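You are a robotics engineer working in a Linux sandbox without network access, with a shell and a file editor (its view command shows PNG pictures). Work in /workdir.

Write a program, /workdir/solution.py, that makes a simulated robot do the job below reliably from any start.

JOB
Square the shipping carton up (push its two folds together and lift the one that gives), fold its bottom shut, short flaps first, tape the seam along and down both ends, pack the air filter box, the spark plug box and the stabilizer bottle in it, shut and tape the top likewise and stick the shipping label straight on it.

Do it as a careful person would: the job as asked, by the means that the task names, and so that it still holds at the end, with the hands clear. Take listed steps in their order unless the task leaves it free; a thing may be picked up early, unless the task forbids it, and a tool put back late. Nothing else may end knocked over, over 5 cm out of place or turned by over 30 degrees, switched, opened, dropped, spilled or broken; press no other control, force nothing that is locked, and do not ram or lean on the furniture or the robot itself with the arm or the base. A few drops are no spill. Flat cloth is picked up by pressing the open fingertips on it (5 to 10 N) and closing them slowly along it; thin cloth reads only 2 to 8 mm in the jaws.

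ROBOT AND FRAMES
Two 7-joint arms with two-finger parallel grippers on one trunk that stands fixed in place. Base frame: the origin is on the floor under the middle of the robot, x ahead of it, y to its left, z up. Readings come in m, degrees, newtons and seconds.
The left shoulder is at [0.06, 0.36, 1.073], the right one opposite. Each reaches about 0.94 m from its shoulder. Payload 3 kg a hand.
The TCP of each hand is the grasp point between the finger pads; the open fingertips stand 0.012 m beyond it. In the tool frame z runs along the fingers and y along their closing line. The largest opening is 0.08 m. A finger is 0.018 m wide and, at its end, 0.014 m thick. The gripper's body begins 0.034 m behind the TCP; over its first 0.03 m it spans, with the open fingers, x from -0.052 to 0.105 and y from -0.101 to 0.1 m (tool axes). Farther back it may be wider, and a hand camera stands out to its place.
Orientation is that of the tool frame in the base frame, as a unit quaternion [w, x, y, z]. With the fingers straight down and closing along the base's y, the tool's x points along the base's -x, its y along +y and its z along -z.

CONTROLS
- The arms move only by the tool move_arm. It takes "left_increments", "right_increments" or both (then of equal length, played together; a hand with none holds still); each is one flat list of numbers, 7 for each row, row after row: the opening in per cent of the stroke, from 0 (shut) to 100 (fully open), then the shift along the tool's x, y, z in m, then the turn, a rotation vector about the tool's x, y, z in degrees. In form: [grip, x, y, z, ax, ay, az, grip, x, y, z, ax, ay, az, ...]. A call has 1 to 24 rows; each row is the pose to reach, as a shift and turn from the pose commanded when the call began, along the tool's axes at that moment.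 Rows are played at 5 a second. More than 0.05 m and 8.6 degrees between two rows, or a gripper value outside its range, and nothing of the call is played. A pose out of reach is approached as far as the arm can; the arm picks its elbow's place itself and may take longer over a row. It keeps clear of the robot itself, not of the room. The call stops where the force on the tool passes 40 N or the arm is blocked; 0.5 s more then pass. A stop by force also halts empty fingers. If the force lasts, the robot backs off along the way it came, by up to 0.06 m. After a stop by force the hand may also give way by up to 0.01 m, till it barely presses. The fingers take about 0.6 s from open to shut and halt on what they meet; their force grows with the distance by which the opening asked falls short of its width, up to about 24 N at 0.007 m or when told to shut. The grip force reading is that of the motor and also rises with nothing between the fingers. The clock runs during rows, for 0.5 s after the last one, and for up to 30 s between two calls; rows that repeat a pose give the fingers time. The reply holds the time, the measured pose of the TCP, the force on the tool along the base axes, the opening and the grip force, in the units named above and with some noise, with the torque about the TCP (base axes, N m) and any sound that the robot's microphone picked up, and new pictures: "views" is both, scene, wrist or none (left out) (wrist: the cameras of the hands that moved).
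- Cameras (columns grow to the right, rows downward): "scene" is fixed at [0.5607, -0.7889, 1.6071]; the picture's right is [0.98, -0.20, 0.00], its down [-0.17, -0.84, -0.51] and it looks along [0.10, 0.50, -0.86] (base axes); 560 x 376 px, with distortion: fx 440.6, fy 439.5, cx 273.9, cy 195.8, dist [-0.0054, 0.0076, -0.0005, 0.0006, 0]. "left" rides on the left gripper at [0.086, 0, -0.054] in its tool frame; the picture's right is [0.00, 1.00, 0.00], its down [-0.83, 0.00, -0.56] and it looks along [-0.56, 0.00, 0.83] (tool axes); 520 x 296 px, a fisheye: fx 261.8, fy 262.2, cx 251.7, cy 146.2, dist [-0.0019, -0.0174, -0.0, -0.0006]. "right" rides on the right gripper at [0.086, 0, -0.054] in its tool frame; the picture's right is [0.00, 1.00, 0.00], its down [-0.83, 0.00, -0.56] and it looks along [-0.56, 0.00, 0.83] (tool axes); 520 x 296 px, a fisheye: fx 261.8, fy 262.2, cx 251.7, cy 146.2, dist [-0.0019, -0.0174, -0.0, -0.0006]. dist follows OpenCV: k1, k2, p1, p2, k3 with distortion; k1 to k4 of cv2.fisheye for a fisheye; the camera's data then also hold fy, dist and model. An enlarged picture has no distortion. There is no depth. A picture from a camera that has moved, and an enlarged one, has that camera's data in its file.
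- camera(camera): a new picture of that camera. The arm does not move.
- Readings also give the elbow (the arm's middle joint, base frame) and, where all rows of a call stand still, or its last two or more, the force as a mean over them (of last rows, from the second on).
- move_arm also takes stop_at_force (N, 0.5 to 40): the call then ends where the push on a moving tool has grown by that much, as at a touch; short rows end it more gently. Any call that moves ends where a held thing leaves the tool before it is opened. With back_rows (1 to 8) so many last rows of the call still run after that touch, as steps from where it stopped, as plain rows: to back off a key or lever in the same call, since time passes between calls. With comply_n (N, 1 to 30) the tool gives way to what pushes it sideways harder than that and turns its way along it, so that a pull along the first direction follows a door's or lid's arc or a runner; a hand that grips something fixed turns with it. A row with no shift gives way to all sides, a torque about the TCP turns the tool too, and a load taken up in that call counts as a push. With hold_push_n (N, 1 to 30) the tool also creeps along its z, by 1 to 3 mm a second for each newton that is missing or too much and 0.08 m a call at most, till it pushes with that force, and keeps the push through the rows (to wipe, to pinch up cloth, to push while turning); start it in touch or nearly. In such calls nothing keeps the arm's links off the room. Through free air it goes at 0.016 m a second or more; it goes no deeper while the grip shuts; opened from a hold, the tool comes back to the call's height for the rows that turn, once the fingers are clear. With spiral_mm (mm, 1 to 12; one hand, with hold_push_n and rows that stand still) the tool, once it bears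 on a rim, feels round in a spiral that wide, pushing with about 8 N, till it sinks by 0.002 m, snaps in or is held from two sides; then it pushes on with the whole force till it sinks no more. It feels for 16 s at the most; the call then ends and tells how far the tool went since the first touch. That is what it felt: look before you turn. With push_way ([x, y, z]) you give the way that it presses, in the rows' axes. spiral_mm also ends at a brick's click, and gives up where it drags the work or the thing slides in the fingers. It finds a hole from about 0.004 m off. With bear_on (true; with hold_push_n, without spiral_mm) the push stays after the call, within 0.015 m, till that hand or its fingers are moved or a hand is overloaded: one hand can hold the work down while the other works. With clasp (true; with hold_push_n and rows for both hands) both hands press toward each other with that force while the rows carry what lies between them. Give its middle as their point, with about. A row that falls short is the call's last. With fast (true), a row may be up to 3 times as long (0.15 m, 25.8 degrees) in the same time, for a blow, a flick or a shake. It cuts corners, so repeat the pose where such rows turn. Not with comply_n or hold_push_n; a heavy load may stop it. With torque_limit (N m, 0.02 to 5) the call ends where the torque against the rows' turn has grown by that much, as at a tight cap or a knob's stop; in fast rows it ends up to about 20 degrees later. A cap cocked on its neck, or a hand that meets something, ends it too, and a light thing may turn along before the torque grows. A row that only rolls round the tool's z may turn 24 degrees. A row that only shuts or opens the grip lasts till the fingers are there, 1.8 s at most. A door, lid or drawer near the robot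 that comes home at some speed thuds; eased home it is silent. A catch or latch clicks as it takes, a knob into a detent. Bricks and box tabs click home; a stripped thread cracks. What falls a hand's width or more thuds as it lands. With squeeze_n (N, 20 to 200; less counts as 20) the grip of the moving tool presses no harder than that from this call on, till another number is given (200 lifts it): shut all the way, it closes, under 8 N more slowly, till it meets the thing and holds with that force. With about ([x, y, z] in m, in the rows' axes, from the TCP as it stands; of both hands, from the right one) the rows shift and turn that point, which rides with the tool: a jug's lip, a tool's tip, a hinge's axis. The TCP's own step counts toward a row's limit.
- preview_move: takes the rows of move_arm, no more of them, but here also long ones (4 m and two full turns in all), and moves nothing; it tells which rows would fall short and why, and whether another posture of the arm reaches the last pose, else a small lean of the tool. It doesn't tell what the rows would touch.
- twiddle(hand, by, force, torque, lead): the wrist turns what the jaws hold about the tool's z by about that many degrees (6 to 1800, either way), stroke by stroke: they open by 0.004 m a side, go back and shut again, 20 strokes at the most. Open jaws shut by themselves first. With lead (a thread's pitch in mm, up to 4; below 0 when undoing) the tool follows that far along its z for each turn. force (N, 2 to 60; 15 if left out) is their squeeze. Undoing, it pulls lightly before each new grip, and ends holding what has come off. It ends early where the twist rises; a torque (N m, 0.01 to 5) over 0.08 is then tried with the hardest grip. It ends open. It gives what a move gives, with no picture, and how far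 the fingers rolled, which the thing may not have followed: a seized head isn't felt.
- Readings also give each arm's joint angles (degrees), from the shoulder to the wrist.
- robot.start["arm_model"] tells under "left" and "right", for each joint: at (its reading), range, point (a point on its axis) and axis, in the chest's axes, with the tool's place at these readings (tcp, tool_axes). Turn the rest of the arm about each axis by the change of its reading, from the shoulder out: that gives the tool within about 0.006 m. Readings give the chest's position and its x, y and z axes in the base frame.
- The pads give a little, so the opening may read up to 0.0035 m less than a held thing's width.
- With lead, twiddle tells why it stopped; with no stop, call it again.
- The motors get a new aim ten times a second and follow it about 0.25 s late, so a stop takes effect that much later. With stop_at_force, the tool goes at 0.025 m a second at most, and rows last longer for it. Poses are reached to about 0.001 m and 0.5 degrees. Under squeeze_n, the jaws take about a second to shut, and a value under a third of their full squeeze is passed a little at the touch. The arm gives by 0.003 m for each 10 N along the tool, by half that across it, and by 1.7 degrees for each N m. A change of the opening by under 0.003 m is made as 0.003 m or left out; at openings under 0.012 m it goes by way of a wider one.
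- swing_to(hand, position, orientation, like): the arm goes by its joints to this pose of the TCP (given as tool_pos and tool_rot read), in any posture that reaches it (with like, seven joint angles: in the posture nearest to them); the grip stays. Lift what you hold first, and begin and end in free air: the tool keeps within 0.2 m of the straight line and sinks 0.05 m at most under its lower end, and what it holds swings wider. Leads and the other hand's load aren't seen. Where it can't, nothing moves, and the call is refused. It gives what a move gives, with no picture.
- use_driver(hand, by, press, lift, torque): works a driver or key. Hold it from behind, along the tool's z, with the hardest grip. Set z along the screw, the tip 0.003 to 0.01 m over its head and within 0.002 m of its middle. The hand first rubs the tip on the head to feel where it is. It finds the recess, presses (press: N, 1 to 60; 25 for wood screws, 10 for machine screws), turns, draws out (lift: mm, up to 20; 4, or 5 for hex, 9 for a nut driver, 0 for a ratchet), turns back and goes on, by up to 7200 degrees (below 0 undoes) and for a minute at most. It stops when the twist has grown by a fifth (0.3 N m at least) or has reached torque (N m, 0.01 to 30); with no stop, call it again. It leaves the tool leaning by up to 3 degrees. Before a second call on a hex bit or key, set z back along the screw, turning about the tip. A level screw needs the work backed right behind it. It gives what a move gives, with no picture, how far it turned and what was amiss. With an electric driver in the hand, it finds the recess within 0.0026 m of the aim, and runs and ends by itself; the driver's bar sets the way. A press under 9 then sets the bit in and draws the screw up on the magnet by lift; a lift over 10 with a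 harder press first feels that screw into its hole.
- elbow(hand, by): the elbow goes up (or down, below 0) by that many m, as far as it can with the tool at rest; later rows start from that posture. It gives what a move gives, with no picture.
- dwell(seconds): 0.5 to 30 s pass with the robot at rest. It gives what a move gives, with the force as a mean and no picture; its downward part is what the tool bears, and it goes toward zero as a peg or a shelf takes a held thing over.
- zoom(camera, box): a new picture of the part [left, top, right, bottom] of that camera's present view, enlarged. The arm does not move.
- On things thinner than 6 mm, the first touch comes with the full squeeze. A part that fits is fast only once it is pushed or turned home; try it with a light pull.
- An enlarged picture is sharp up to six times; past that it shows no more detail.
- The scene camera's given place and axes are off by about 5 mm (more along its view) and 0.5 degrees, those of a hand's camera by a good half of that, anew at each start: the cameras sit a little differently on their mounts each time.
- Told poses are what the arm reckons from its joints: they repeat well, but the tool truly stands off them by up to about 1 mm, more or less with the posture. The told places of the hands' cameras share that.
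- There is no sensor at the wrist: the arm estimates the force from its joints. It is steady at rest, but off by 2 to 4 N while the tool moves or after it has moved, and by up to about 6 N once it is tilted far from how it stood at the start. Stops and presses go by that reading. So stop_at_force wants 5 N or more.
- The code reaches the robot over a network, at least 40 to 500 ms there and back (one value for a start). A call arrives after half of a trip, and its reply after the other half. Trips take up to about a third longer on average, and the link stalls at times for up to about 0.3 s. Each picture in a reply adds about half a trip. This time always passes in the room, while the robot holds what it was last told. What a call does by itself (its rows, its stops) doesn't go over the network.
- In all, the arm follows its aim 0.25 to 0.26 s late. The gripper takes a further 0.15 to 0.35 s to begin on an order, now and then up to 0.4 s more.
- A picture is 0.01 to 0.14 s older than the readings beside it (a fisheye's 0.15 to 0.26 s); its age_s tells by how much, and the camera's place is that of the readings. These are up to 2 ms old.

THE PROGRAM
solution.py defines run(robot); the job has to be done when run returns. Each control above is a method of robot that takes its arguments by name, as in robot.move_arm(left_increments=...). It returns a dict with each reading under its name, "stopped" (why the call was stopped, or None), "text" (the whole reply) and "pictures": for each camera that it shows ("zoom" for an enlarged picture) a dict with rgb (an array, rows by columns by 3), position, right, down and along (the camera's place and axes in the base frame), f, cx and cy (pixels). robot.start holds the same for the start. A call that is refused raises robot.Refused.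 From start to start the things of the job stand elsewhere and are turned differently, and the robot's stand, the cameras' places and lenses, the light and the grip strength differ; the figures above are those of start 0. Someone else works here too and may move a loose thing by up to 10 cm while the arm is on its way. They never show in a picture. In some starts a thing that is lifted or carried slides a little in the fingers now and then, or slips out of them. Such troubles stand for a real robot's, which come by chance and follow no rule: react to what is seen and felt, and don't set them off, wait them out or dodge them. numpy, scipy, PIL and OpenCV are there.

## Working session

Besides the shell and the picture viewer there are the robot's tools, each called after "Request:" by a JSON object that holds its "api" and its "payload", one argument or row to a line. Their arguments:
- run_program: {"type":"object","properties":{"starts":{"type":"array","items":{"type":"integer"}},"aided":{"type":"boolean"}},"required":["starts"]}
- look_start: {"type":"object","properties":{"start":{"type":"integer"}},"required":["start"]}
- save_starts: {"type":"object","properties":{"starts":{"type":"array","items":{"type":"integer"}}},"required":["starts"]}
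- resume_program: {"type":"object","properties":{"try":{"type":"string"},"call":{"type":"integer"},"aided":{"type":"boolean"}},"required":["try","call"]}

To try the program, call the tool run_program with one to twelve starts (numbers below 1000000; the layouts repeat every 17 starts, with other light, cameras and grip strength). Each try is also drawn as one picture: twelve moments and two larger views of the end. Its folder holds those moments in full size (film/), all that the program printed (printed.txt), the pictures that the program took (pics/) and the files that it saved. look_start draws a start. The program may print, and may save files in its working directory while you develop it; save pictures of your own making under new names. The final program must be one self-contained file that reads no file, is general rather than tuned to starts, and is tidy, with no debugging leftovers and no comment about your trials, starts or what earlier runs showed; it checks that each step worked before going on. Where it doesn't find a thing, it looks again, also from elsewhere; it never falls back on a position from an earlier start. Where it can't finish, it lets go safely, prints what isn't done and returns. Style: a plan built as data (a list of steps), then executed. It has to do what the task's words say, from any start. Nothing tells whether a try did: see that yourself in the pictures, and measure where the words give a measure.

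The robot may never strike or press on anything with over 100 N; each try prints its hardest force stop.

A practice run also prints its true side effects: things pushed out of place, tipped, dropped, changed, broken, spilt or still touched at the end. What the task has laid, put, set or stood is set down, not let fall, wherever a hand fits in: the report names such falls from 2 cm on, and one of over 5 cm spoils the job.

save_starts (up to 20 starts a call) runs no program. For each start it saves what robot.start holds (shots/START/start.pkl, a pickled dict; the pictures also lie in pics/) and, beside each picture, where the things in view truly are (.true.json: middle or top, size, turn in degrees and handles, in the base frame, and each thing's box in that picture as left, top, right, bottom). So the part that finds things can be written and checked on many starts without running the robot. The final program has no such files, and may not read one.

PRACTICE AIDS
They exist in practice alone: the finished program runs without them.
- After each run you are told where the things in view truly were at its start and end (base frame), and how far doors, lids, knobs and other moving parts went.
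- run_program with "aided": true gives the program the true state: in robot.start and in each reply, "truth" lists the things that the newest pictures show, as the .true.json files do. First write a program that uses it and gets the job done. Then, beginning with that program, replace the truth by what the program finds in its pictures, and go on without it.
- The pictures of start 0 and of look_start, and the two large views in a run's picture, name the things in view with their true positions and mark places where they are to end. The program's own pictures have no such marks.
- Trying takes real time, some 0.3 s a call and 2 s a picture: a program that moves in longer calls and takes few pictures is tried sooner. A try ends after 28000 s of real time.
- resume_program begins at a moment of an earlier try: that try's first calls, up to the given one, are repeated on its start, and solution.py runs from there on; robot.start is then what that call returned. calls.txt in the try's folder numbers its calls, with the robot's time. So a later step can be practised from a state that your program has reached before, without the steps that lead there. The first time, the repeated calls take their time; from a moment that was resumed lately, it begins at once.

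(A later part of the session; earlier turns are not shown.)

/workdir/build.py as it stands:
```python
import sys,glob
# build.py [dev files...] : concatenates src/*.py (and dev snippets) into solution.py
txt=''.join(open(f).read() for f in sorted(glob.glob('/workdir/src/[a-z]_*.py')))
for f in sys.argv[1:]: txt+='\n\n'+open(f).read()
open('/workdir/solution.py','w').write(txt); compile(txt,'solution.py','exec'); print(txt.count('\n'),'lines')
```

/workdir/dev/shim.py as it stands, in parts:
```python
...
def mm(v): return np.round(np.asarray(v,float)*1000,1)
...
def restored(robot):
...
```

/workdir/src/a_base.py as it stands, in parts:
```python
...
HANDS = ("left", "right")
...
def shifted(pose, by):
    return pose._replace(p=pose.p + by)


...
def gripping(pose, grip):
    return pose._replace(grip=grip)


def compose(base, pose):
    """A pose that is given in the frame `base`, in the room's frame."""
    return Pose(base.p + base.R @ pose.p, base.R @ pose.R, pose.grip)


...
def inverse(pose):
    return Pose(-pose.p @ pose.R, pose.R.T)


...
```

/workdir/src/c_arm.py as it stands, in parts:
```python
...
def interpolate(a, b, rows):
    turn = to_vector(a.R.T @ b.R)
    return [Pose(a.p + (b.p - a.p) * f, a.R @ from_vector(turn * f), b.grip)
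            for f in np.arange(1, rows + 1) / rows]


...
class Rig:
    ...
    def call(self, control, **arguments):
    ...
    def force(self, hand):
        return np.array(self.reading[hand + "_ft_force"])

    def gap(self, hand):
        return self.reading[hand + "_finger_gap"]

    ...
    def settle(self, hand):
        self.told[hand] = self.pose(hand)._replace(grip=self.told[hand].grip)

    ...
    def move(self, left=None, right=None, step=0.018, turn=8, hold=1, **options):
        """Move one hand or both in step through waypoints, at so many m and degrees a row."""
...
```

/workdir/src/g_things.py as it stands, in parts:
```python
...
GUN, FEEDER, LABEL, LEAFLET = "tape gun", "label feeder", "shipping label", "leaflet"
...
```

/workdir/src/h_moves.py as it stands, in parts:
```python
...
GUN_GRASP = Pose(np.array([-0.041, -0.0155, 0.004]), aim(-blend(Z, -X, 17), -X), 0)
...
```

```bash
cd /workdir; cat src/f_sight.py | head -120; ls runs/075_start0 runs/075_start0/film; cat mk.py
```

```text
# ---------------------------------------------------------------- seeing

OPPONENTS = np.array([[1 / 3, 1 / 3, 1 / 3], [1.2, -1.2, 0], [0.5, 0.5, -1]], np.float32)
CHANCE = 0.3


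def edge_filter(degrees):
    """A kernel that gives the slope across a line of this direction."""
    x, y = np.meshgrid(np.arange(-6, 7), np.arange(-6, 7))
    c, s = cos_sin(degrees)
    along, across = x * c + y * s, y * c - x * s
    kernel = across * np.exp(-(along / 2.8) ** 2 / 2 - across ** 2 / 2)
    return (kernel / (kernel * across).sum()).astype(np.float32)


def telling(slope, usual):
    """From 0 to 1: how far a slope of colour stands out from the usual one."""
    return slope ** 2 / (slope ** 2 + usual ** 2)


@functools.lru_cache(maxsize=None)
def edge_samples(half, is_round, spacing):
    """Points on a solid's edges: place, direction, the two faces' normals, and 1 on a smooth side."""
    half, rows = np.array(half), []

    def line(middle, axis, one, other, smooth):
        count = int(2 * (half @ axis) / spacing + 0.4)
        for f in (np.arange(count) + 0.5) / max(count, 1) * 2 - 1:
            rows.append([*middle + f * half * axis, *axis, *one, *other, smooth])

    if is_round:
        for turn in range(0, 360, 10):
            line(half * heading(turn), Z, heading(turn - 5) / half, heading(turn + 5) / half, 1)
        for turn, end in itertools.product(np.arange(0, 360, np.degrees(spacing / half[0])), (-Z, Z)):
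            rows.append([*half * (heading(turn) + end), *unit(half * heading(turn + 90)), *heading(turn) / half, *end, 0])
    else:
        for (axis, u, v), s, t in itertools.product(((X, Y, Z), (Y, Z, X), (Z, X, Y)), (-1, 1), (-1, 1)):
            line(half * (s * u + t * v), axis, s * u, t * v, 0)
    return np.array(rows)


def hidden(points, eye, solids):
    """Which of the points a solid hides from the eye."""
    blocked = np.zeros(len(points), bool)
    for solid in solids:
        start = (points - solid.c) @ solid.R
        way = (eye - solid.c) @ solid.R - start + 1e-9
        half = np.maximum(solid.half * ([0.7, 0.7, 1] if solid.round else 1) - 0.0005, 0)
        one, other = (-half - start) / way, (half - start) / way
        enter, leave = np.minimum(one, other).max(1), np.maximum(one, other).min(1)
        blocked |= (enter < leave) & (leave > 0) & (enter < 1)
    return blocked


class View:
    """A picture of a hand's fisheye camera.

    `mount` holds how that camera is shifted and turned from where it is said to be, and
    `blockers` the solids that are known to stand in the picture.
    """

    def __init__(self, picture, hand_pose, mount, blockers=()):
        self.p = np.array(picture["position"])
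        self.R = aim(picture["along"], np.array(picture["right"]))
        self.f = np.array([picture["f"], picture["fy"]])
        self.centre = np.array([picture["cx"], picture["cy"]])
        self.bend = [*picture["dist"][::-1], 1]
        self.mount, self.blockers = mount, list(blockers)
        rgb = np.asarray(picture["rgb"], np.float32)
        self.size = np.array(rgb.shape[1::-1])
        self.usable = self.unmasked(hand_pose)
        self.rgb = rgb / self.cast(rgb, hand_pose)
        self.colours = self.rgb @ OPPONENTS.T
        self.edge_maps, self.paints = self.map_edges(), {}

    def behind(self, solids):
        view = copy.copy(self)
        view.blockers = self.blockers + list(solids)
        return view

    def stand(self):
        return self.p + self.R @ self.mount[:3], self.R @ from_vector(self.mount[3:])

    def project(self, points):
        p, R = self.stand()
        x, y, z = np.moveaxis((points - p) @ R, -1, 0)
        r = np.hypot(x, y) + 1e-9
        theta = np.minimum(np.arctan2(r, z), 1.4)
        scale = theta * np.polyval(self.bend, theta ** 2) / r
        return np.stack([x * scale, y * scale], -1) * self.f + self.centre

    def on_level(self, pixels, z):
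        """Where the rays of pixels meet the level z."""
        p, R = self.stand()
        xy = (pixels - self.centre) / self.f
        theta = bent = np.linalg.norm(xy, axis=-1, keepdims=True) + 1e-9
        for _ in range(6):
            theta = bent / np.polyval(self.bend, theta ** 2)
        rays = np.concatenate([xy / bent * np.sin(theta), np.cos(theta)], -1) @ R.T
        return p + rays * (z - p[2]) / np.minimum(rays[..., 2:], -0.05)

    def patch(self, points, margin=0):
        """A mask of what the hull of some points covers."""
        mask = np.zeros(self.size[::-1], np.uint8)
        hull = cv2.convexHull(np.round(self.project(points)).astype(np.int32))
        cv2.fillConvexPoly(mask, hull, 1)
        if margin:
            cv2.polylines(mask, [hull], True, int(margin > 0), 2 * abs(margin))
        return mask > 0

    def unmasked(self, hand_pose):
        """The pixels that show the room, and not the fingers or the lens's rim."""
        x, y = np.meshgrid(*map(np.arange, self.size))
        usable = np.hypot(x - self.centre[0], y - self.centre[1]) < 1.04 * self.f[0]
        for finger in np.split(placed(fingers(hand_pose.grip), hand_pose), 2):
            usable &= ~self.patch(finger, 11)
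        usable[:2] = usable[-2:] = usable[:, :2] = usable[:, -2:] = False
        return usable
runs/075_start0:
calls.txt
film
film.png
log.txt
pics
printed.txt
rec.pkl
solution.py
state00.pkl
state01.pkl
state02.pkl
state03.pkl
state04.pkl
state05.pkl
state06.pkl
state07.pkl
state08.pkl
trace.txt

runs/075_start0/film:
00_0s.png
01_21s.png
02_76s.png
03_98s.png
04_125s.png
05_167s.png
06_197s.png
07_248s.png
08_298s.png
09_353s.png
10_439s.png
11_527s.png
# mk.py [from RUN STEP] [to STEP] [extra.py ...] : dev build
import sys,glob,pickle,base64,zlib,subprocess
a=sys.argv[1:]; o=''
if a[:1]==['from']:
    d=glob.glob(f'/workdir/runs/{a[1]}*')[0]; raw=open(f'{d}/state{int(a[2]):02d}.pkl','rb').read()
    o+=f"STATE={base64.b64encode(zlib.compress(raw))!r}\n"; print('try',d.split('/')[-1],'call',pickle.loads(raw)['n']); a=a[3:]
if a[:1]==['to']: o+=f'STOP_AT={a[1]}\n'; a=a[2:]
open('/tmp/_st.py','w').write(o); subprocess.run(['python3','build.py','dev/shim.py','/tmp/_st.py',*a])
```

```bash
cd /workdir; grep -n "" runs/075_start0/log.txt | sed -n '28,60p' | cut -c1-260; cat runs/075_start0/printed.txt | head -30; sed -n '155,163p' runs/075_start0/calls.txt | cut -c1-300
```

```text
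28:[93 269s]    look [0.51] 0.51 15 c[ 0.6097 -0.4     0.8665] a[ 0. -1.  0.] yaw-90.0 u[0. 0. 1.] skew91 fl[ 2. -0. -1. -1.] ERR[-0.3  1.   0.5] max1.5 tyaw-90.0 tilt90 bbf=0 bw=89 fbf=0 ftf=0 lbf=0 ltf=0 lw=91 rbf=-0 rtf=-0 rw=91
29:[93 269s] == 5 fold the short bottom flaps in  cpu60
30:[105 316s]    look [0.56] 0.56 1 c[ 0.6092 -0.3993  0.8665] a[-0.02 -1.    0.  ] yaw-91.4 u[0. 0. 1.] skew91 fl[85. 86. -0. -1.] ERR[-0.3  1.2  0.5] max1.4 tyaw-91.0 tilt90 bbf=0 bw=89 fbf=0 ftf=0 lbf=86 ltf=0 lw=91 rbf=86 rtf=-0 rw=91
31:[105 316s] == 6 turn the carton to fold the long bottom flaps  cpu62
32:[118 344s]    look [0.57] 0.57 1 c[ 0.6564 -0.3089  0.8665] a[ 1.   -0.01  0.  ] yaw-0.5 u[0. 0. 1.] skew88 fl[86. 86. -2.  2.] ERR[-0.1  2.1  0.5] max2.6 tyaw0.0 tilt90 bbf=0 btf=1 bw=93 fbf=-0 ftf=0 lbf=86 ltf=0 lw=87 rbf=86
33:[118 344s] == 7 fold the long bottom flaps over them  cpu63
34:[129 374s]    look [0.55] 0.55 1 c[ 0.6556 -0.3078  0.8665] a[ 1.   -0.01  0.  ] yaw-0.6 u[0. 0. 1.] skew89 fl[86. 83. 46. 45.] ERR[-0.2  1.3  0.5] max2.2 tyaw0.0 tilt90 bbf=45 btf=1 bw=91 fbf=46 ftf=0 lbf=87 ltf=0 lw=89 rbf=87
35:[129 374s] == 8 tape the bottom seam  cpu65
36:[129 374s]    take right tape gun
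37:[131 379s]    confirm True 1.40 moved[0.  0.7 0. ] tape gun c[ 0.7573 -0.6914  0.769 ] yaw14 ERR[1.3 1.6 0. ] tyaw13.0 tilt0
38:[135 387s]    taken gap 22.0 24.2
39:[140 401s]    gun slide [0. 0. 0.] turn [ 0.  -1.5  0. ] (array([-1.4,  0.6, -1.2]), 92)
40:[148 413s]    ** heard: rip
41:[156 424s]    TROUBLE the tape gun does not meet the carton
42:[156 424s]    recover
43:[160 436s]    ** heard: snap
44:[161 437s]    ** heard: thud
45:[161 437s]    STOP stopped in row 5 (right hand): the held thing left the tool; the commanded pose is now the measured one [array([ 0., -0.,  1.]), array([-0.,  2.,  0.])]
46:[161 437s]    TROUBLE the right arm stopped short (stopped in row 5 (right hand): the held thing left the tool; the commanded pose is now the measured one)
47:[161 437s]    recover
48:[169 452s]    confirm False 0.19 moved[0. 0. 0.] tape gun c[ 0.7575 -0.6917  0.769 ] yaw14
49:[169 452s]    sought  tape gun c[ 0.7888 -0.8576  0.769 ] yaw-26
50:[169 452s]    look [0.42] 0.55 7 c[ 0.6315 -0.3057  0.8665] a[1.   0.01 0.  ] yaw0.3 u[0. 0. 1.] skew89 fl[85. 83. 53. 53.] ERR[-0.4  1.2  0.5] max1.9 tyaw1.0 tilt90 bbf=53 btf=1 bw=91 fbf=53 ftf=0 lbf=88 ltf=-0 lw=89 rbf=88
51:[169 452s]    take right tape gun
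52:[171 484s]    confirm False 0.31 moved[0. 0. 0.] tape gun c[ 0.7888 -0.8576  0.769 ] yaw-26 ERR[-7.2  4.4  2. ] tyaw-2.0 tilt176
53:[171 484s]    TROUBLE the tape gun is not where it was
54:[171 484s]    recover
55:[177 494s]    confirm True 0.85 moved[ 1.6 -3.   0. ] tape gun c[ 0.7904 -0.8606  0.769 ] yaw-27
56:[177 494s]    sought  tape gun c[ 0.7904 -0.8606  0.769 ] yaw-27
57:[177 494s]    look [0.55] 0.55 1 c[ 0.6318 -0.3058  0.8665] a[1.   0.01 0.  ] yaw0.4 u[0. 0. 1.] skew89 fl[82. 85. 53. 53.] ERR[-0.1  1.   0.5] max1.5 tyaw1.0 tilt90 bbf=53 btf=1 bw=91 fbf=53 ftf=0 lbf=88 ltf=-0 lw=89 rbf=88
58:[177 494s]    take right tape gun
59:[179 499s]    confirm False 0.36 moved[0. 0. 0.] tape gun c[ 0.7904 -0.8606  0.769 ] yaw-27 ERR[-5.6  1.4  2. ] tyaw-2.0 tilt176
60:[179 499s]    TROUBLE the tape gun is not where it was
Trouble with 'tape the bottom seam': the tape gun does not meet the carton
Trouble with 'tape the bottom seam': the right arm stopped short (stopped in row 5 (right hand): the held thing left the tool; the commanded pose is now the measured one)
Trouble with 'tape the bottom seam': the tape gun is not where it was
Trouble with 'tape the bottom seam': the tape gun is not where it was
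Trouble with 'tape the bottom seam': the tape gun is not where it was
Not done: tape the bottom seam; tip it on one end; stand it on its bottom; spread the short top flaps; turn the carton for packing; spread the long top flaps; pack the air filter box; pack the spark plug box; pack the stabilizer bottle; raise the long top flaps; turn the carton to fold the short top flaps; fold the short top flaps in; turn the carton to fold the long top flaps; fold the long top flaps over them; tape the top seam; lay the label on the top; press the label down; take the hands away
155 422.9 s move_arm
156 424.3 s move_arm
157 426.7 s move_arm
158 429.1 s move_arm
159 431.5 s move_arm
160 435.5 s move_arm
161 437.2 s move_arm
162 438.9 s move_arm
163 441.3 s move_arm
```

```bash
cd /workdir; grep -n "" runs/075_start9/log.txt | sed -n '36,100p' | cut -c1-220; sed -n '150,176p' runs/075_start9/trace.txt | cut -d'|' -f1,3
```

```text
36:[111 325s]    look [0.63] 0.63 1 c[ 0.6594 -0.3512  0.8665] a[-0.04 -1.    0.  ] yaw-92.2 u[0. 0. 1.] skew92 fl[86. 86. -1. -2.] ERR[-0.6  0.3  0.5] max1.1 tyaw-92.0 tilt90 bbf=-1 bw=88 fbf=-1 ftf=0 lbf=86 ltf=0 lw=92
37:[111 325s] == 6 turn the carton to fold the long bottom flaps  cpu50
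38:[124 352s]    look [0.61] 0.61 1 c[ 0.6934 -0.2297  0.8665] a[ 1. -0.  0.] yaw-0.2 u[0. 0. 1.] skew87 fl[-28.  85.  -3.  -1.] ERR[-0.8  0.6  0.5] max1.5 tyaw0.0 tilt90 bbf=-1 btf=0 bw=93 fbf=-1 ftf=0 lbf=86 ltf=0 lw=8
39:[124 352s] == 7 fold the long bottom flaps over them  cpu52
40:[135 384s]    look [0.59] 0.59 1 c[ 0.6918 -0.2306  0.8665] a[ 1.   -0.01  0.  ] yaw-0.5 u[0. 0. 1.] skew89 fl[-25.  84.  46.  45.] ERR[-1.2  0.2  0.5] max2.2 tyaw0.0 tilt90 bbf=45 btf=1 bw=91 fbf=46 ftf=1 lbf=87 ltf=
41:[135 384s] == 8 tape the bottom seam  cpu53
42:[135 384s]    take right tape gun
43:[137 388s]    confirm True 1.58 moved[0.7 0.4 0. ] tape gun c[ 0.8774 -0.6658  0.769 ] yaw1 ERR[1.4 0.2 0. ] tyaw0.0 tilt0
44:[141 395s]    taken gap 22.0 22.0
45:[145 402s]    take right tape gun
46:[147 404s]    confirm True 1.58 moved[-3.  1.  0.] tape gun c[ 0.855  -0.6581  0.769 ] yaw2 ERR[-2.  -0.1  0. ] tyaw1.0 tilt0
47:[151 411s]    taken gap 22.0 21.7
48:[155 424s]    gun slide [-1.5  0.   0. ] turn [ 0. -4.  0.] (array([-2.2, -0.1,  0.7]), 94)
49:[162 435s]    ** heard: rip
50:[170 446s]    TROUBLE the tape gun does not meet the carton
51:[170 446s]    recover
52:[174 458s]    ** heard: snap
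53:[177 464s]    STOP stopped in row 5 (right hand): the force on the tool changed by as much as was asked; the commanded pose now lies on the row's line, as far along as the tool got [array([0., 5., 2.]), array([-2., -0
54:[184 476s]    confirm True 1.57 moved[4.4 2.8 0. ] tape gun c[ 0.8598 -0.6549  0.769 ] yaw3
55:[184 476s]    sought  tape gun c[ 0.8598 -0.6549  0.769 ] yaw3
56:[184 476s]    look [0.42] 0.57 7 c[ 0.6677 -0.2307  0.8665] a[ 1.   -0.01  0.  ] yaw-0.4 u[0. 0. 1.] skew89 fl[-22.  86.  53.  53.] ERR[-1.3  0.   0.5] max2.8 tyaw0.0 tilt90 bbf=53 btf=1 bw=91 fbf=53 ftf=1 lbf=88 ltf=
57:[184 476s]    take right tape gun
58:[186 485s]    confirm True 1.63 moved[-0.7 -2.   0. ] tape gun c[ 0.8591 -0.657   0.769 ] yaw3 ERR[-0.9  0.   0. ] tyaw2.0 tilt0
59:[190 492s]    taken gap 22.0 21.8
60:[195 507s]    gun slide [1.5 0.  0. ] turn [ 0.  -4.5  0. ] (array([-2.7, -0.1,  1.3]), 94)
61:[201 516s]    feel 10.5 [ 4. -0. -2.]
62:[207 527s]    ** heard: rip
63:[208 528s]    feel 7.3 [-0. -1.  8.]
64:[209 533s]    ** heard: rip, rip, rip
65:[212 545s]    ** heard: rip, rip, rip
66:[213 549s]    ** heard: rip
67:[218 559s]    ** heard: rip
68:[221 564s]    feel 13.5 [-6.  0. -0.]
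69:[222 565s]    ** heard: rip
70:[224 570s]    ** heard: snap
71:[229 583s]    STOP stopped in row 5 (right hand): the force on the tool changed by as much as was asked; the commanded pose now lies on the row's line, as far along as the tool got [array([ 1.,  1., -1.]), array([-3.,
72:[235 594s]    confirm True 1.58 moved[1.3 2.4 0. ] tape gun c[ 0.8606 -0.6525  0.769 ] yaw3
73:[235 594s]    sought  tape gun c[ 0.8606 -0.6525  0.769 ] yaw3
74:[235 594s]    look [0.62] 0.62 1 c[ 0.6686 -0.2309  0.8665] a[ 1. -0.  0.] yaw-0.3 u[0. 0. 1.] skew89 fl[90. 90. 90. 90.] ERR[-0.4  0.6  0.5] max1.3 tyaw0.0 tilt90 bbf=90 btf=1 bw=91 fbf=90 ftf=1 lbf=90 ltf=-0 lw=89 r
75:[235 594s]    TROUBLE the tape does not run from wall to wall
76:[235 594s]    recover
77:[239 598s]    look [0.63] 0.63 1 c[ 0.6683 -0.2309  0.8665] a[ 1. -0.  0.] yaw-0.3 u[0. 0. 1.] skew89 fl[90. 90. 90. 90.] ERR[-0.7  0.6  0.5] max1.4 tyaw0.0 tilt90 bbf=90 btf=1 bw=91 fbf=90 ftf=1 lbf=90 ltf=-0 lw=89 r
78:[239 598s]    take right tape gun
79:[241 603s]    confirm True 1.62 moved[-1.8 -1.6  0. ] tape gun c[ 0.8588 -0.6541  0.769 ] yaw3 ERR[-1.2 -0.1  0. ] tyaw2.0 tilt0
80:[245 611s]    taken gap 22.0 21.8
81:[248 621s]    STOP stopped in row 4 (right hand): the held thing left the tool; the commanded pose is now the measured one [array([-2.,  4.,  3.]), array([-3.,  1., -0.])]
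82:[248 621s]    TROUBLE the right arm stopped short (stopped in row 4 (right hand): the held thing left the tool; the commanded pose is now the measured one)
83:[248 621s]    recover
84:[256 636s]    confirm False 0.21 moved[0. 0. 0.] tape gun c[ 0.8599 -0.6016  0.769 ] yaw-6
85:[256 636s]    sought  tape gun c[ 0.8312 -0.7057  0.769 ] yaw-22
86:[256 636s]    look [0.62] 0.62 1 c[ 0.668  -0.2285  0.8665] a[ 1.   -0.01  0.  ] yaw-0.6 u[0. 0. 1.] skew89 fl[90. 90. 90. 90.] ERR[-0.5  0.5  0.5] max1.4 tyaw-1.0 tilt90 bbf=90 btf=1 bw=91 fbf=90 ftf=1 lbf=90 ltf=-0 
87:[256 636s]    take right tape gun
88:[258 653s]    confirm False 0.27 moved[0. 0. 0.] tape gun c[ 0.8312 -0.7057  0.769 ] yaw-22 ERR[ -7.8 -23.7 -17. ] tyaw16.0 tilt90
89:[258 653s]    TROUBLE the tape gun is not where it was
90:[258 653s]    recover
91:[264 663s]    confirm False 0.58 moved[0. 0. 0.] tape gun c[ 0.8312 -0.7057  0.769 ] yaw-22
92:[264 663s]    sought  tape gun c[ 0.8322 -0.7084  0.769 ] yaw-22
93:[264 663s]    look [0.62] 0.62 1 c[ 0.6684 -0.2287  0.8665] a[ 1.   -0.01  0.  ] yaw-0.5 u[0. 0. 1.] skew89 fl[90. 90. 90. 90.] ERR[-0.1  0.3  0.5] max1.0 tyaw-1.0 tilt90 bbf=90 btf=1 bw=91 fbf=90 ftf=1 lbf=90 ltf=-0 
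94:[264 663s]    take right tape gun
95:[266 671s]    confirm False 0.30 moved[0. 0. 0.] tape gun c[ 0.8322 -0.7084  0.769 ] yaw-22 ERR[ -6.8 -26.4 -17. ] tyaw16.0 tilt90
96:[266 671s]    TROUBLE the tape gun is not where it was
97:[266 671s]    recover
98:[272 682s]    confirm False 0.60 moved[0. 0. 0.] tape gun c[ 0.8322 -0.7084  0.769 ] yaw-22
99:[272 682s]    sought  tape gun c[ 0.8377 -0.7072  0.769 ] yaw-17
100:[272 682s]    look [0.62] 0.62 1 c[ 0.6683 -0.2285  0.8665] a[ 1.   -0.01  0.  ] yaw-0.6 u[0. 0. 1.] skew89 fl[90. 90. 90. 90.] ERR[-0.2  0.5  0.5] max1.2 tyaw-1.0 tilt90 bbf=90 btf=1 bw=91 fbf=90 ftf=1 lbf=90 ltf=-0
150 409.1 move | r [ 0.8142 -0.6749  0.7736] F[-1  1  0] g22.0/22
151 410.9 move | r [ 0.8136 -0.6753  0.8334] F[-2  1 -3] g22.0/22
152 414.1 move | r [ 0.8134 -0.6751  0.8337] F[-2  0 -4] g22.0/22
153 418.9 move | r [ 0.8133 -0.6749  0.8338] F[-2  0 -3] g22.0/23
154 424.0 move | r [ 0.836  -0.2357  1.1384] F[ 0 -2 -2] g22.0/22
155 424.0 came | r [ 0.836  -0.2357  1.1384] F[ 0 -2 -2] g22.0/22
156 426.4 move | r [ 0.8353 -0.2357  1.0682] F[ 1 -1 -3] g22.0/22
157 428.0 move | r [ 0.8269 -0.2358  1.0684] F[ 1 -1 -1] g22.0/22
158 429.4 move | r [ 0.8238 -0.2356  1.0679] F[ 1  0 -2] g22.0/22
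159 430.8 move | r [ 0.8208 -0.2354  1.0683] F[ 1 -2 -2] g22.0/22
160 432.2 move | r [ 0.8179 -0.2355  1.0681] F[ 2  0 -3] g22.0/22
161 433.8 move | r [ 0.8151 -0.2355  1.069 ] F[ 4 -1 -1] g22.0/22
162 435.2 move | r [ 0.814  -0.2355  1.0688] F[ 4 -1 -2] g22.1/22
163 436.5 move | r [ 0.8127 -0.2353  1.0692] F[ 4 -1 -1] g22.1/22
164 437.9 move | r [ 0.8109 -0.2351  1.0688] F[ 3  0 -2] g22.3/22
165 439.3 move | r [ 0.81   -0.2349  1.0684] F[ 4 -1 -2] g22.4/22
166 440.7 move | r [ 0.8086 -0.236   1.0688] F[ 5  0 -1] g22.6/22
167 442.1 move | r [ 0.8071 -0.2358  1.0687] F[ 4  0 -1] g22.6/22
168 443.5 move | r [ 0.8054 -0.2355  1.0685] F[ 4  0 -2] g22.8/22
169 444.9 move | r [ 0.8038 -0.2356  1.0685] F[ 4 -1 -1] g22.9/22
170 446.3 move | r [ 0.8026 -0.2357  1.0682] F[ 4  0 -1] g23.0/22
171 448.7 move | r [ 0.8022 -0.2357  1.0677] F[ 2  0 -2] g22.9/22
172 451.1 move | r [ 0.8014 -0.2355  1.0676] F[ 0 -1 -2] g22.0/22
173 453.5 move | r [ 0.8005 -0.2363  1.1478] F[ 0 -1 -2] g22.0/22
174 457.8 move | r [ 0.8121 -0.6166  1.084 ] F[-3  0 -2] g22.0/22
175 461.0 move | r [ 0.8147 -0.6748  0.8033] F[-2  0 -4] g22.0/22
176 461.8 move | r [ 0.8142 -0.6752  0.7921] F[-2  0 -3] g22.0/22
```

```bash
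cd /workdir; sed -n '240,250p' runs/075_start9/trace.txt; echo; sed -n '18,25p' runs/075_start9/trace.txt; echo; grep -n "feel\|heard\|gun slide" runs/075_start4/log.txt | cut -c1-150;  grep -n "feel\|heard\|gun slide" runs/075_start10/log.txt | cut -c1-150
```

```text
240 603.0 move | l [ 0.5437 -0.0141  1.1647] F[-1  2  1] g79.8/0 | r [ 0.8195 -0.6691  0.8417] F[-2  1  1] g56.0/0
241 603.0 came | l [ 0.5437 -0.0141  1.1647] F[-1  2  1] g79.8/0 | r [ 0.8195 -0.6691  0.8417] F[-2  1  1] g56.0/0
242 604.6 move | l [ 0.5437 -0.014   1.1647] F[-1  2  1] g79.8/0 | r [ 0.8186 -0.6718  0.7975] F[-2 -1  1] g56.0/0
243 606.4 move | l [ 0.5438 -0.014   1.1647] F[-1  2  1] g79.8/0 | r [ 0.8182 -0.6713  0.7721] F[-2  1  2] g56.0/0
244 608.8 move | l [ 0.5438 -0.014   1.1647] F[-1  2  1] g79.8/0 | r [ 0.8183 -0.6714  0.7723] F[-3  1  1] g22.0/22
245 610.6 move | l [ 0.5439 -0.0142  1.1646] F[-1  2  1] g79.8/0 | r [ 0.8175 -0.672   0.832 ] F[-3  0 -4] g22.0/22
246 613.9 move | l [ 0.5996 -0.2307  1.0192] F[-1  4  0] g79.8/0 | r [ 0.8178 -0.6717  0.8322] F[-3  1 -4] g22.0/22
247 618.7 move | l [ 0.5996 -0.2312  0.9331] F[-3  4 10] g35.7/0 | r [ 0.8175 -0.6717  0.8323] F[-2  0 -4] g22.0/23
248 621.1 move | l [ 0.5996 -0.2311  0.9332] F[-2  4  3] g35.7/1 | r [ 0.8174 -0.6132  0.8998] F[-3  1  0] g0.0/18
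249 622.9 move | l [ 0.5995 -0.2311  0.9334] F[-2  4  2] g55.8/0 | r [ 0.8175 -0.6132  0.8998] F[-3  1  0] g0.0/17
250 625.3 move | l [ 0.5767 -0.231   1.0054] F[1 5 1] g55.8/0 | r [ 0.8175 -0.6132  0.8998] F[-4  1  0] g0.0/18

18 73.5 move | l [0.4197 0.4196 1.0801] F[0 2 0] g80.0/0 | r [ 0.6881 -0.0746  0.8439] F[-2  0  2] g80.0/0
19 73.5 came | l [0.4197 0.4196 1.0801] F[0 2 0] g80.0/0 | r [ 0.6881 -0.0746  0.8439] F[-2  0  2] g80.0/0
20 75.0 move | l [0.4196 0.4197 1.0801] F[0 2 0] g80.0/0 | r [ 0.6885 -0.0745  0.799 ] F[-1  0  0] g80.0/0
21 76.8 move | l [0.4196 0.4196 1.0801] F[0 2 0] g80.0/0 | r [ 0.6886 -0.0747  0.7735] F[0 1 1] g80.0/0
22 79.0 move | l [0.4197 0.4196 1.08  ] F[0 1 0] g80.0/0 | r [ 0.6888 -0.0745  0.7737] F[-2  0  1] g51.6/21
23 80.8 move | l [0.4197 0.4196 1.08  ] F[0 2 0] g80.0/0 | r [ 0.6883 -0.0741  0.8339] F[-2  0  1] g42.2/0
24 83.0 move | l [0.4197 0.4196 1.0801] F[0 2 0] g80.0/0 | r [ 0.6882 -0.0741  0.8339] F[-2  1  1] g62.0/0
25 85.4 move | l [0.4197 0.4197 1.08  ] F[0 2 0] g80.0/0 | r [ 0.6891 -0.0849  0.9126] F[0 0 0] g62.0/0

40:[143 448s]    gun slide [1.5 0.  0. ] turn [ 0.  -0.5  0. ] (array([-1.9, -0.7,  2.1]), 90)
41:[151 464s]    ** heard: rip
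42:[154 469s]    feel 18.0 [ 6. -3. -2.]
43:[155 471s]    ** heard: rip
44:[156 474s]    ** heard: rip
45:[160 482s]    ** heard: rip
46:[161 483s]    feel 5.9 [ 3. -4.  6.]
47:[162 489s]    ** heard: rip, rip, rip
48:[165 502s]    ** heard: rip, rip, rip
49:[166 507s]    ** heard: rip
50:[171 519s]    ** heard: rip
51:[172 520s]    feel 10.5 [-6. -3.  1.]
52:[173 523s]    ** heard: rip
53:[175 528s]    ** heard: snap
107:[391 1121s]    gun slide [-1.5  0.   0. ] turn [0. 0. 0.] (array([-2. , -0.7, -0.2]), 90)
108:[399 1137s]    ** heard: rip
109:[402 1143s]    feel 18.0 [ 6. -4. -2.]
110:[403 1145s]    ** heard: rip
111:[408 1155s]    ** heard: rip
112:[408 1155s]    feel 6.0 [ 1. -5.  5.]
113:[409 1160s]    ** heard: rip, rip, rip
114:[412 1174s]    ** heard: rip, rip, rip
115:[418 1190s]    ** heard: rip
116:[421 1196s]    feel 12.0 [-6. -4. -0.]
117:[422 1198s]    ** heard: rip
118:[424 1204s]    ** heard: snap
37:[133 365s]    gun slide [0. 0. 0.] turn [0.  0.5 0. ] (array([-1.8, -1.6, -0.7]), 90)
38:[141 377s]    ** heard: rip
39:[144 382s]    feel 19.5 [ 4.  0. -4.]
40:[145 383s]    ** heard: rip
41:[146 386s]    ** heard: rip
42:[151 393s]    feel 7.3 [-3.  0.  3.]
43:[152 398s]    ** heard: rip, rip, rip
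44:[155 410s]    ** heard: rip, rip, rip
45:[156 414s]    ** heard: rip
46:[161 424s]    ** heard: rip
47:[161 424s]    feel 7.5 [-6. -0. -4.]
48:[162 426s]    ** heard: rip
49:[164 431s]    ** heard: snap
```

View /workdir/runs/075_start0/film/10_439s.png

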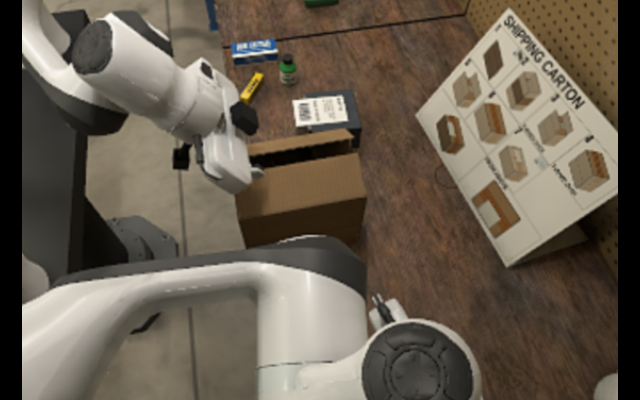

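```bash
cd /workdir; cat > solution.py <<'E'
def run(robot):
    print(robot.start['text'][:900])
E
```

```text
(no output)
```

Request:
{"api": "resume_program", "payload": {
  "try": "075_start9",
  "call": 248,
  "aided": true
}}

```text
start 9: the program ran to its end; ended at 621 s after 0 calls; force stops 0; side effects: pk carton back bottom is still touched; picture: runs/076_start9/film.png
truly, at the start (base frame, m): shipping carton middle [0.694, -0.316, 0.742], turned -73.0 degrees; air filter box middle [0.688, -0.075, 0.756], turned 94.0 degrees; shipping carton inside top [0.652, -0.33, 0.818], turned -73.0 degrees; spark plug box middle [0.92, -0.175, 0.753], turned -134.0 degrees; stabilizer bottle middle [0.676, 0.045, 0.779], turned -7.0 degrees; shipping label middle [0.79, 0.017, 0.815], turned -82.0 degrees; shipping carton left bottom flap middle [0.603, -0.308, 0.748], turned to 0.0 degrees (shut 90.0, open 0.0); shipping carton front bottom flap middle [0.609, -0.343, 0.742], turned to 0.0 degrees (shut 90.0, open 0.0); shipping carton left wall middle [0.684, -0.283, 0.748], turned to 2.0 degrees (shut 90.0, open 0.0); shipping carton back bottom flap middle [0.654, -0.486, 0.751], turned to 0.0 degrees (shut 90.0, open 0.0); shipping carton right bottom flap middle [0.668, -0.518, 0.744], turned to -0.0 degrees (shut 90.0, open 0.0); shipping carton back wall middle [0.739, -0.459, 0.751], turned to 178.0 degrees (shut 90.0, open 0.0); shipping carton left top flap middle [0.765, -0.258, 0.748], turned to 0.0 degrees (shut 90.0, open 0.0); shipping carton right wall middle [0.749, -0.493, 0.744], turned to 2.0 degrees (shut 90.0, open 0.0); shipping carton front top flap middle [0.779, -0.29, 0.742], turned to 0.0 degrees (shut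 90.0, open 0.0); shipping carton back top flap middle [0.824, -0.433, 0.751], turned to 0.0 degrees (shut 90.0, open 0.0)
truly, at the end (base frame, m): shipping carton middle [0.668, -0.309, 0.866], turned 0.0 degrees; air filter box middle [0.635, 0.174, 0.756], turned 93.0 degrees; shipping carton inside top [0.668, -0.232, 0.911], turned 0.0 degrees; spark plug box middle [0.71, 0.198, 0.753], turned -90.0 degrees; stabilizer bottle middle [0.676, 0.045, 0.779], turned -7.0 degrees; shipping label middle [0.79, 0.017, 0.815], turned -82.0 degrees; shipping carton left bottom flap middle [0.595, -0.232, 0.913], turned to 90.0 degrees (shut 90.0, open 0.0); shipping carton left wall middle [0.557, -0.231, 0.866], turned to 89.4 degrees (shut 90.0, open 0.0); shipping carton front bottom flap middle [0.668, -0.271, 0.917], turned to 90.2 degrees (shut 90.0, open 0.0); shipping carton back bottom flap middle [0.67, -0.193, 0.917], turned to 90.3 degrees (shut 90.0, open 0.0); shipping carton back wall middle [0.67, -0.155, 0.866], turned to 90.6 degrees (shut 90.0, open 0.0); red tape gun middle [0.839, -0.682, 0.786], turned 16.0 degrees; shipping carton left top flap middle [0.557, -0.231, 0.782], turned to -0.0 degrees (shut 90.0, open 0.0); shipping carton front top flap middle [0.668, -0.308, 0.778], turned to 1.6 degrees (shut 90.0, open 0.0); shipping carton back top flap middle [0.67, -0.155, 0.778], turned to 0.6 degrees (shut 90.0, open 0.0); shipping carton right wall middle [0.781, -0.232, 0.866], turned to 89.4 degrees (shut 90.0, open 0.0)
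truly, parts that move: shipping carton left bottom flap turns from 90 (shut) to 0 (open) degrees: 0 at the start, 0 to 141.8 on the way, 90 at the end; shipping carton front bottom flap turns from 90 (shut) to 0 (open) degrees: 0 at the start, -1.6 to 90.3 on the way, 90.2 at the end; shipping carton left wall turns from 90 (shut) to 0 (open) degrees: 2 at the start, 2 to 134.8 on the way, 89.4 at the end; shipping carton back bottom flap turns from 90 (shut) to 0 (open) degrees: 0 at the start, -1.1 to 90.3 on the way, 90.3 at the end; shipping carton right bottom flap turns from 90 (shut) to 0 (open) degrees: -0 at the start, -0 to 141.2 on the way, 90 at the end; shipping carton back wall turns from 90 (shut) to 0 (open) degrees: 178 at the start, 45.2 to 178 on the way, 90.6 at the end; shipping carton left top flap turns from 90 (shut) to 0 (open) degrees: 0 at the start, 0 to 0 on the way, -0 at the end; shipping carton right wall turns from 90 (shut) to 0 (open) degrees: 2 at the start, 2 to 134.8 on the way, 89.4 at the end
clock: 621.1
left_tool_pos: [0.5998, -0.231, 0.9333]
left_tool_rot: [0.303, 0.001, 0.953, -0.002]
left_ft_force: [-1.6, 4.3, 3.0]
left_ft_torque: [-0.11, -0.07, -0.24]
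left_finger_gap: 0.0357
left_grasp_force: 0.8
left_joint angles: [31.7, 49.3, 28.5, 76.2, -66.2, 51.3, 88.0]
left_elbow: [0.283, 0.1759, 1.2241]
right_tool_pos: [0.8173, -0.613, 0.8995]
right_tool_rot: [0.124, 0.072, 0.985, 0.101]
right_ft_force: [-3.1, 1.1, -0.2]
right_ft_torque: [0.0, -0.26, -0.19]
right_finger_gap: 0.0
right_grasp_force: 17.5
right_joint angles: [-25.2, 52.5, 6.3, 67.1, 13.3, 51.2, -20.9]
right_elbow: [0.336, -0.4799, 1.201]
right joints allow a turn about the tool's z of: [150.0, -210.0]
chest position: [-0.0002, 0.0001, 1.0731]
chest axes: [[1.0, 0.0, 0.0], [0.0, 1.0, 0.0], [0.0, 0.0, 1.0]]
stopped in row 4 (right hand): the held thing left the tool; the commanded pose is now the measured one
```

```bash
cd /workdir; cat > /tmp/e.py <<'E'
def gun_in_hand(P,tag=''):
    g=P.rig; r=g.call('camera',camera='right'); t=FRESH.get('red tape gun'); h=g.pose('right')
    print(tag,'gap',g.gap('right'),'F',g.force('right'),'T',g.reading['right_ft_torque'],'hand',h.p,h.R[:,2], t and ('gun in tool',mm((np.array(t['centre'])-h.p)@h.R),t['tilt'],t['yaw']),'nominal',mm(inverse(GUN_GRASP).p))
def run(robot):
    P,i=restored(robot); g=P.rig
    for h in HANDS: g.settle(h)
    g.told['right']=gripping(g.told['right'],0)
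    gun_in_hand(P,'start'); g.call('camera',camera='scene')
    goal=shifted(compose(P.bench.things[GUN].pose,GUN_GRASP),0.03*Z)
    path=interpolate(g.told['right'],shifted(goal,0.2*Z),3)+[shifted(goal,0.12*Z),shifted(goal,0.05*Z),goal]
    for k,pose in enumerate(path):
        try: g.move(right=pose,step=0.02,turn=4)
        except Trouble as t: print(t); break
        gun_in_hand(P,k)
E
python3 mk.py from 075_start0 8 /tmp/e.py
```

```text
2192 lines
try 075_start0 call 129
```

Request:
{"api": "resume_program", "payload": {
  "try": "075_start0",
  "call": 160,
  "aided": true
}}

```text
start 0: the program ran to its end; ended at 440 s after 7 calls; force stops 0; side effects: none; picture: runs/077_start0/film.png
truly, at the start (base frame, m): shipping carton middle [0.63, -0.319, 0.742], turned -74.0 degrees; air filter box middle [0.607, -0.07, 0.756], turned -45.0 degrees; shipping carton inside top [0.587, -0.332, 0.818], turned -74.0 degrees; spark plug box middle [0.814, -0.211, 0.753], turned -126.0 degrees; stabilizer bottle middle [0.684, 0.096, 0.779], turned -14.0 degrees; shipping label middle [0.725, -0.084, 0.815], turned -94.0 degrees; shipping carton back bottom flap middle [0.586, -0.488, 0.751], turned to 0.0 degrees (shut 90.0, open 0.0); shipping carton front bottom flap middle [0.544, -0.344, 0.742], turned to 0.0 degrees (shut 90.0, open 0.0); shipping carton left bottom flap middle [0.538, -0.309, 0.748], turned to 0.0 degrees (shut 90.0, open 0.0); label feeder middle [0.751, -0.086, 0.777], turned -94.0 degrees; shipping carton back wall middle [0.671, -0.463, 0.751], turned to 178.0 degrees (shut 90.0, open 0.0); shipping carton left wall middle [0.62, -0.286, 0.748], turned to 2.0 degrees (shut 90.0, open 0.0); shipping carton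 back top flap middle [0.757, -0.439, 0.751], turned to 0.0 degrees (shut 90.0, open 0.0); shipping carton front top flap middle [0.715, -0.295, 0.742], turned to 0.0 degrees (shut 90.0, open 0.0); shipping carton left top flap middle [0.702, -0.262, 0.748], turned to 0.0 degrees (shut 90.0, open 0.0)
truly, at the end (base frame, m): shipping carton middle [0.633, -0.383, 0.866], turned 0.0 degrees; air filter box middle [0.612, 0.2, 0.756], turned 0.0 degrees; shipping carton inside top [0.632, -0.306, 0.911], turned 0.0 degrees; spark plug box middle [0.587, 0.075, 0.753], turned -124.0 degrees; stabilizer bottle middle [0.684, 0.096, 0.779], turned -14.0 degrees; shipping label middle [0.725, -0.084, 0.815], turned -94.0 degrees; shipping carton left bottom flap middle [0.559, -0.307, 0.915], turned to 87.4 degrees (shut 90.0, open 0.0); shipping carton front bottom flap middle [0.632, -0.352, 0.94], turned to 53.2 degrees (shut 90.0, open 0.0); shipping carton back bottom flap middle [0.633, -0.26, 0.94], turned to 53.2 degrees (shut 90.0, open 0.0); shipping carton left wall middle [0.521, -0.307, 0.866], turned to 89.6 degrees (shut 90.0, open 0.0); shipping carton right bottom flap middle [0.706, -0.306, 0.915], turned to 87.5 degrees (shut 90.0, open 0.0); shipping carton back wall middle [0.633, -0.229, 0.866], turned to 90.4 degrees (shut 90.0, open 0.0); shipping carton left top flap middle [0.521, -0.307, 0.782], turned to -0.0 degrees (shut 90.0, open 0.0); shipping carton right wall middle [0.744, -0.305, 0.866], turned to 89.6 degrees (shut 90.0, open 0.0); shipping carton front top flap middle [0.633, -0.383, 0.778], turned to -0.0 degrees (shut 90.0, open 0.0); shipping carton back top flap middle [0.633, -0.23, 0.778], turned to 1.4 degrees (shut 90.0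, open 0.0)
truly, parts that move: shipping carton back bottom flap turns from 90 (shut) to 0 (open) degrees: 0 at the start, 0 to 90.3 on the way, 53.2 at the end; shipping carton front bottom flap turns from 90 (shut) to 0 (open) degrees: 0 at the start, -0.9 to 90.3 on the way, 53.2 at the end; shipping carton left bottom flap turns from 90 (shut) to 0 (open) degrees: 0 at the start, 0 to 140.1 on the way, 87.4 at the end; shipping carton back wall turns from 90 (shut) to 0 (open) degrees: 178 at the start, 45.5 to 178 on the way, 90.4 at the end; shipping carton left wall turns from 90 (shut) to 0 (open) degrees: 2 at the start, 2 to 134.5 on the way, 89.6 at the end; shipping carton back top flap turns from 90 (shut) to 0 (open) degrees: 0 at the start, 0 to 1.4 on the way, 1.4 at the end; shipping carton front top flap turns from 90 (shut) to 0 (open) degrees: 0 at the start, 0 to 1.3 on the way, -0 at the end; shipping carton left top flap turns from 90 (shut) to 0 (open) degrees: 0 at the start, 0 to 0 on the way, -0 at the end
start gap 0.022 F [ 0.3  2.  -4.3] T [-0.47, 0.1, -0.02] hand [ 0.73   -0.6418  1.0866] [ 0.2404  0.2822 -0.9288] ('gun in tool', array([-38.6,  17.1,  16.3]), 18, 0.0) nominal [-38.   15.5  15.8]
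0 gap 0.022 F [ 0.4  1.5 -4.5] T [-0.31, 0.34, 0.04] hand [ 0.7271 -0.6667  1.0585] [ 0.2509  0.2186 -0.943 ] ('gun in tool', array([-38.2,  17.6,  15.9]), 13, 4.0) nominal [-38.   15.5  15.8]
1 gap 0.022 F [ 1.3  0.5 -3.8] T [-0.32, 0.34, 0.16] hand [ 0.7244 -0.6911  1.0302] [ 0.2647  0.1461 -0.9532] ('gun in tool', array([-37.7,  16.3,  16.4]), 7, 10.0) nominal [-38.   15.5  15.8]
the right arm stopped short (stopped in row 3 (right hand): the held thing left the tool; the commanded pose is now the measured one)
```

```bash
cd /workdir
grep -n "" runs/075_start10/log.txt | sed -n '52,100p' | cut -c1-200; sed -n '291,299p' runs/075_start10/trace.txt; ls runs/075_start10/film
```

```text
52:[176 455s]    look [0.61] 0.61 1 c[ 0.6608 -0.2276  0.8665] a[1.   0.08 0.  ] yaw4.4 u[0. 0. 1.] skew90 fl[90. 90. 90. 90.] ERR[-0.5 -0.1  0.5] max1.0 tyaw4.0 tilt90 bbf=90 btf=1 bw=90 fbf=90 ftf=1
53:[176 455s] == 9 tip it on one end  cpu52
54:[178 462s]    swing left [ 57.   5. -24. 126. 117.  50.   4.] -> [ 52.   5. -19. 126. 116.  50.   4.]
55:[192 499s]    look [0.67] 0.67 1 c[ 0.6601 -0.2511  0.8533] a[ 0.  0. -1.] yaw0.0 u[-1.  0.  0.] skew90 fl[0. 0. 0. 0.] ERR[ 0.1 -0.1 -0.2] max0.9 tyaw90.0 tilt90 bbf=90 btf=1 bw=90 fbf=90 ftf=1 lb
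56:[192 499s] == 10 stand it on its bottom  cpu54
57:[204 525s]    look [0.6] 0.6 1 c[ 0.6584 -0.2392  0.7922] a[-0. -1.  0.] yaw-90.1 u[0. 0. 1.] skew90 fl[ 0. -1. -1. -1.] ERR[-0.1 -0.2  0.2] max0.8 tyaw-90.0 tilt90 bbf=90 btf=0 bw=90 ftf=1 lbf=90 
58:[204 525s] == 11 spread the short top flaps  cpu55
59:[214 548s]    look [0.63] 0.63 1 c[ 0.658  -0.2397  0.7922] a[ 0. -1.  0.] yaw-89.8 u[0. 0. 1.] skew90 fl[-45. -46.  -1.  -1.] ERR[-0.  -0.5  0.2] max1.2 tyaw-90.0 tilt90 bbf=90 btf=0 bw=90 ftf=1 l
60:[214 548s] == 12 turn the carton for packing  cpu57
61:[227 575s]    look [0.71] 0.71 1 c[ 0.6578 -0.21    0.7922] a[ 1. -0.  0.] yaw-0.0 u[0. 0. 1.] skew90 fl[-46. -44.  -2.   3.] ERR[-0.2  0.5  0.2] max1.1 tyaw0.0 tilt90 bbf=90 btf=-0 bw=90 fbf=90 ft
62:[227 575s] == 13 spread the long top flaps  cpu58
63:[238 599s]    look [0.74] 0.74 1 c[ 0.6573 -0.2099  0.7922] a[ 1. -0.  0.] yaw-0.1 u[0. 0. 1.] skew90 fl[-46. -46. -48. -47.] ERR[-0.2  0.6  0.2] max0.9 tyaw0.0 tilt90 bbf=90 btf=-47 bw=90 fbf=90 f
64:[238 599s] == 14 pack the air filter box  cpu60
65:[238 599s]    take left air filter box
66:[240 605s]    confirm True 1.27 moved[-0.3  0.9  0. ] air filter box c[0.8041 0.1063 0.756 ] yaw30 ERR[-0.9  0.3  0. ] tyaw30.0 tilt0
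67:[244 613s]    taken gap 55.0 19.3
68:[250 623s]    confirm True 1.15 moved[ 2.6 -1.3  0. ] air filter box c[0.6886 0.0487 0.756 ] yaw76 ERR[-1.4 -0.3  0. ] tyaw76.0 tilt0
69:[250 623s]    sought  air filter box c[0.6886 0.0487 0.756 ] yaw76 ERR[-1.4 -0.3  0. ] tyaw76.0 tilt0
70:[250 623s]    take right air filter box
71:[255 636s]    confirm True 1.26 moved[1.1 1.2 0. ] air filter box c[0.6897 0.0499 0.756 ] yaw76 ERR[-0.3  0.9  0. ] tyaw76.0 tilt0
72:[259 644s]    taken gap 52.5 17.8
73:[266 661s]    sought PACKED air filter box c[ 0.6182 -0.2201  0.7626] yaw90 ERR[-0.8  0.9 -0.4] tyaw-90.0 tilt0
74:[266 661s] == 15 pack the spark plug box  cpu63
75:[266 661s]    take right spark plug box
76:[269 669s]    confirm True 1.43 moved[-0.1  0.4  0. ] spark plug box c[0.5865 0.1    0.753 ] yaw116 ERR[0.5 1.  0. ] tyaw-65.0 tilt0
77:[273 677s]    taken gap 25.3 17.7
78:[280 693s]    sought PACKED spark plug box c[ 0.7033 -0.2207  0.7596] yaw89 ERR[ 1.3  0.3 -0.4] tyaw89.0 tilt0
79:[280 693s] == 16 pack the stabilizer bottle  cpu64
80:[280 693s]    take right stabilizer bottle
81:[282 698s]    confirm True 1.19 moved[ 0.7 -0.1  0. ] stabilizer bottle c[0.637  0.1502 0.7795] yaw-12 ERR[0.  0.2 0.5] tyaw-91.0 tilt0
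82:[286 706s]    taken gap 25.0 18.2
83:[292 720s]    sought PACKED stabilizer bottle c[ 0.6682 -0.2164  0.7861] yaw4 ERR[ 0.2 -0.4  3.1] tyaw178.0 tilt0
84:[292 720s] == 17 raise the long top flaps  cpu65
85:[297 737s]    STOP stopped in row 13 (left hand): the arm was blocked (arm near the other arm); the commanded pose is now the measured one [array([ 0., -0.,  2.]), array([-0.,  0., -1.])]
86:[297 737s]    TROUBLE the left and right arm stopped short (stopped in row 13 (left hand): the arm was blocked (arm near the other arm); the commanded pose is now the measured one)
87:[297 737s]    recover
88:[299 740s]    TROUBLE the left arm stopped short (out of reach)
89:[299 740s]    recover
90:[301 742s]    TROUBLE the left arm stopped short (out of reach)
91:[301 742s]    recover
92:[303 745s]    TROUBLE the left arm stopped short (out of reach)
93:[303 745s]    recover
94:[305 748s]    TROUBLE the left arm stopped short (out of reach)
95:[305 748s]    recover
96:[307 750s]    TROUBLE the left arm stopped short (out of reach)
291 719.6 move | l [0.4198 0.42   1.0797] F[0 0 0] g78.1/0 | r [ 0.6683 -0.2148  1.0032] F[ 1 -1 -2] g38.9/0
292 719.6 came | l [0.4198 0.42   1.0797] F[0 0 0] g78.1/0 | r [ 0.6683 -0.2148  1.0032] F[ 1 -1 -2] g38.9/0
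293 724.7 move | l [0.4197 0.4202 1.0797] F[1 0 0] g78.1/0 | r [ 0.7244 -0.3661  0.9125] F[-1  0  0] g38.9/0
294 729.0 move | l [ 0.5747 -0.0569  0.9117] F[1 0 1] g40.2/0 | r [ 0.7246 -0.3662  0.9124] F[-1 -1 -1] g38.9/0
295 730.4 move | l [ 0.5904 -0.0879  0.8831] F[0 1 2] g40.2/0 | r [ 0.7249 -0.3332  0.8824] F[-1 -1  0] g38.9/0
296 732.6 move | l [ 0.5904 -0.0882  0.8836] F[ 2 -2  4] g3.4/41 | r [ 0.7249 -0.3322  0.8832] F[0 1 3] g3.4/41
297 736.9 move | l [ 0.5906 -0.1208  0.9029] F[0 0 2] g3.4/41 | r [ 0.7249 -0.2987  0.9025] F[ 0  0 -1] g3.4/41
298 738.7 move | l [ 0.5906 -0.1208  0.9028] F[0 0 1] g23.4/0 | r [ 0.7248 -0.299   0.9024] F[ 0  0 -1] g3.4/41
299 739.5 move | l [ 0.5906 -0.1208  0.9028] F[0 0 1] g23.4/0 | r [ 0.7248 -0.299   0.9024] F[ 0  0 -2] g3.4/41
00_0s.png
01_26s.png
02_80s.png
03_115s.png
04_148s.png
05_193s.png
06_245s.png
07_308s.png
08_386s.png
09_509s.png
10_628s.png
11_750s.png
```

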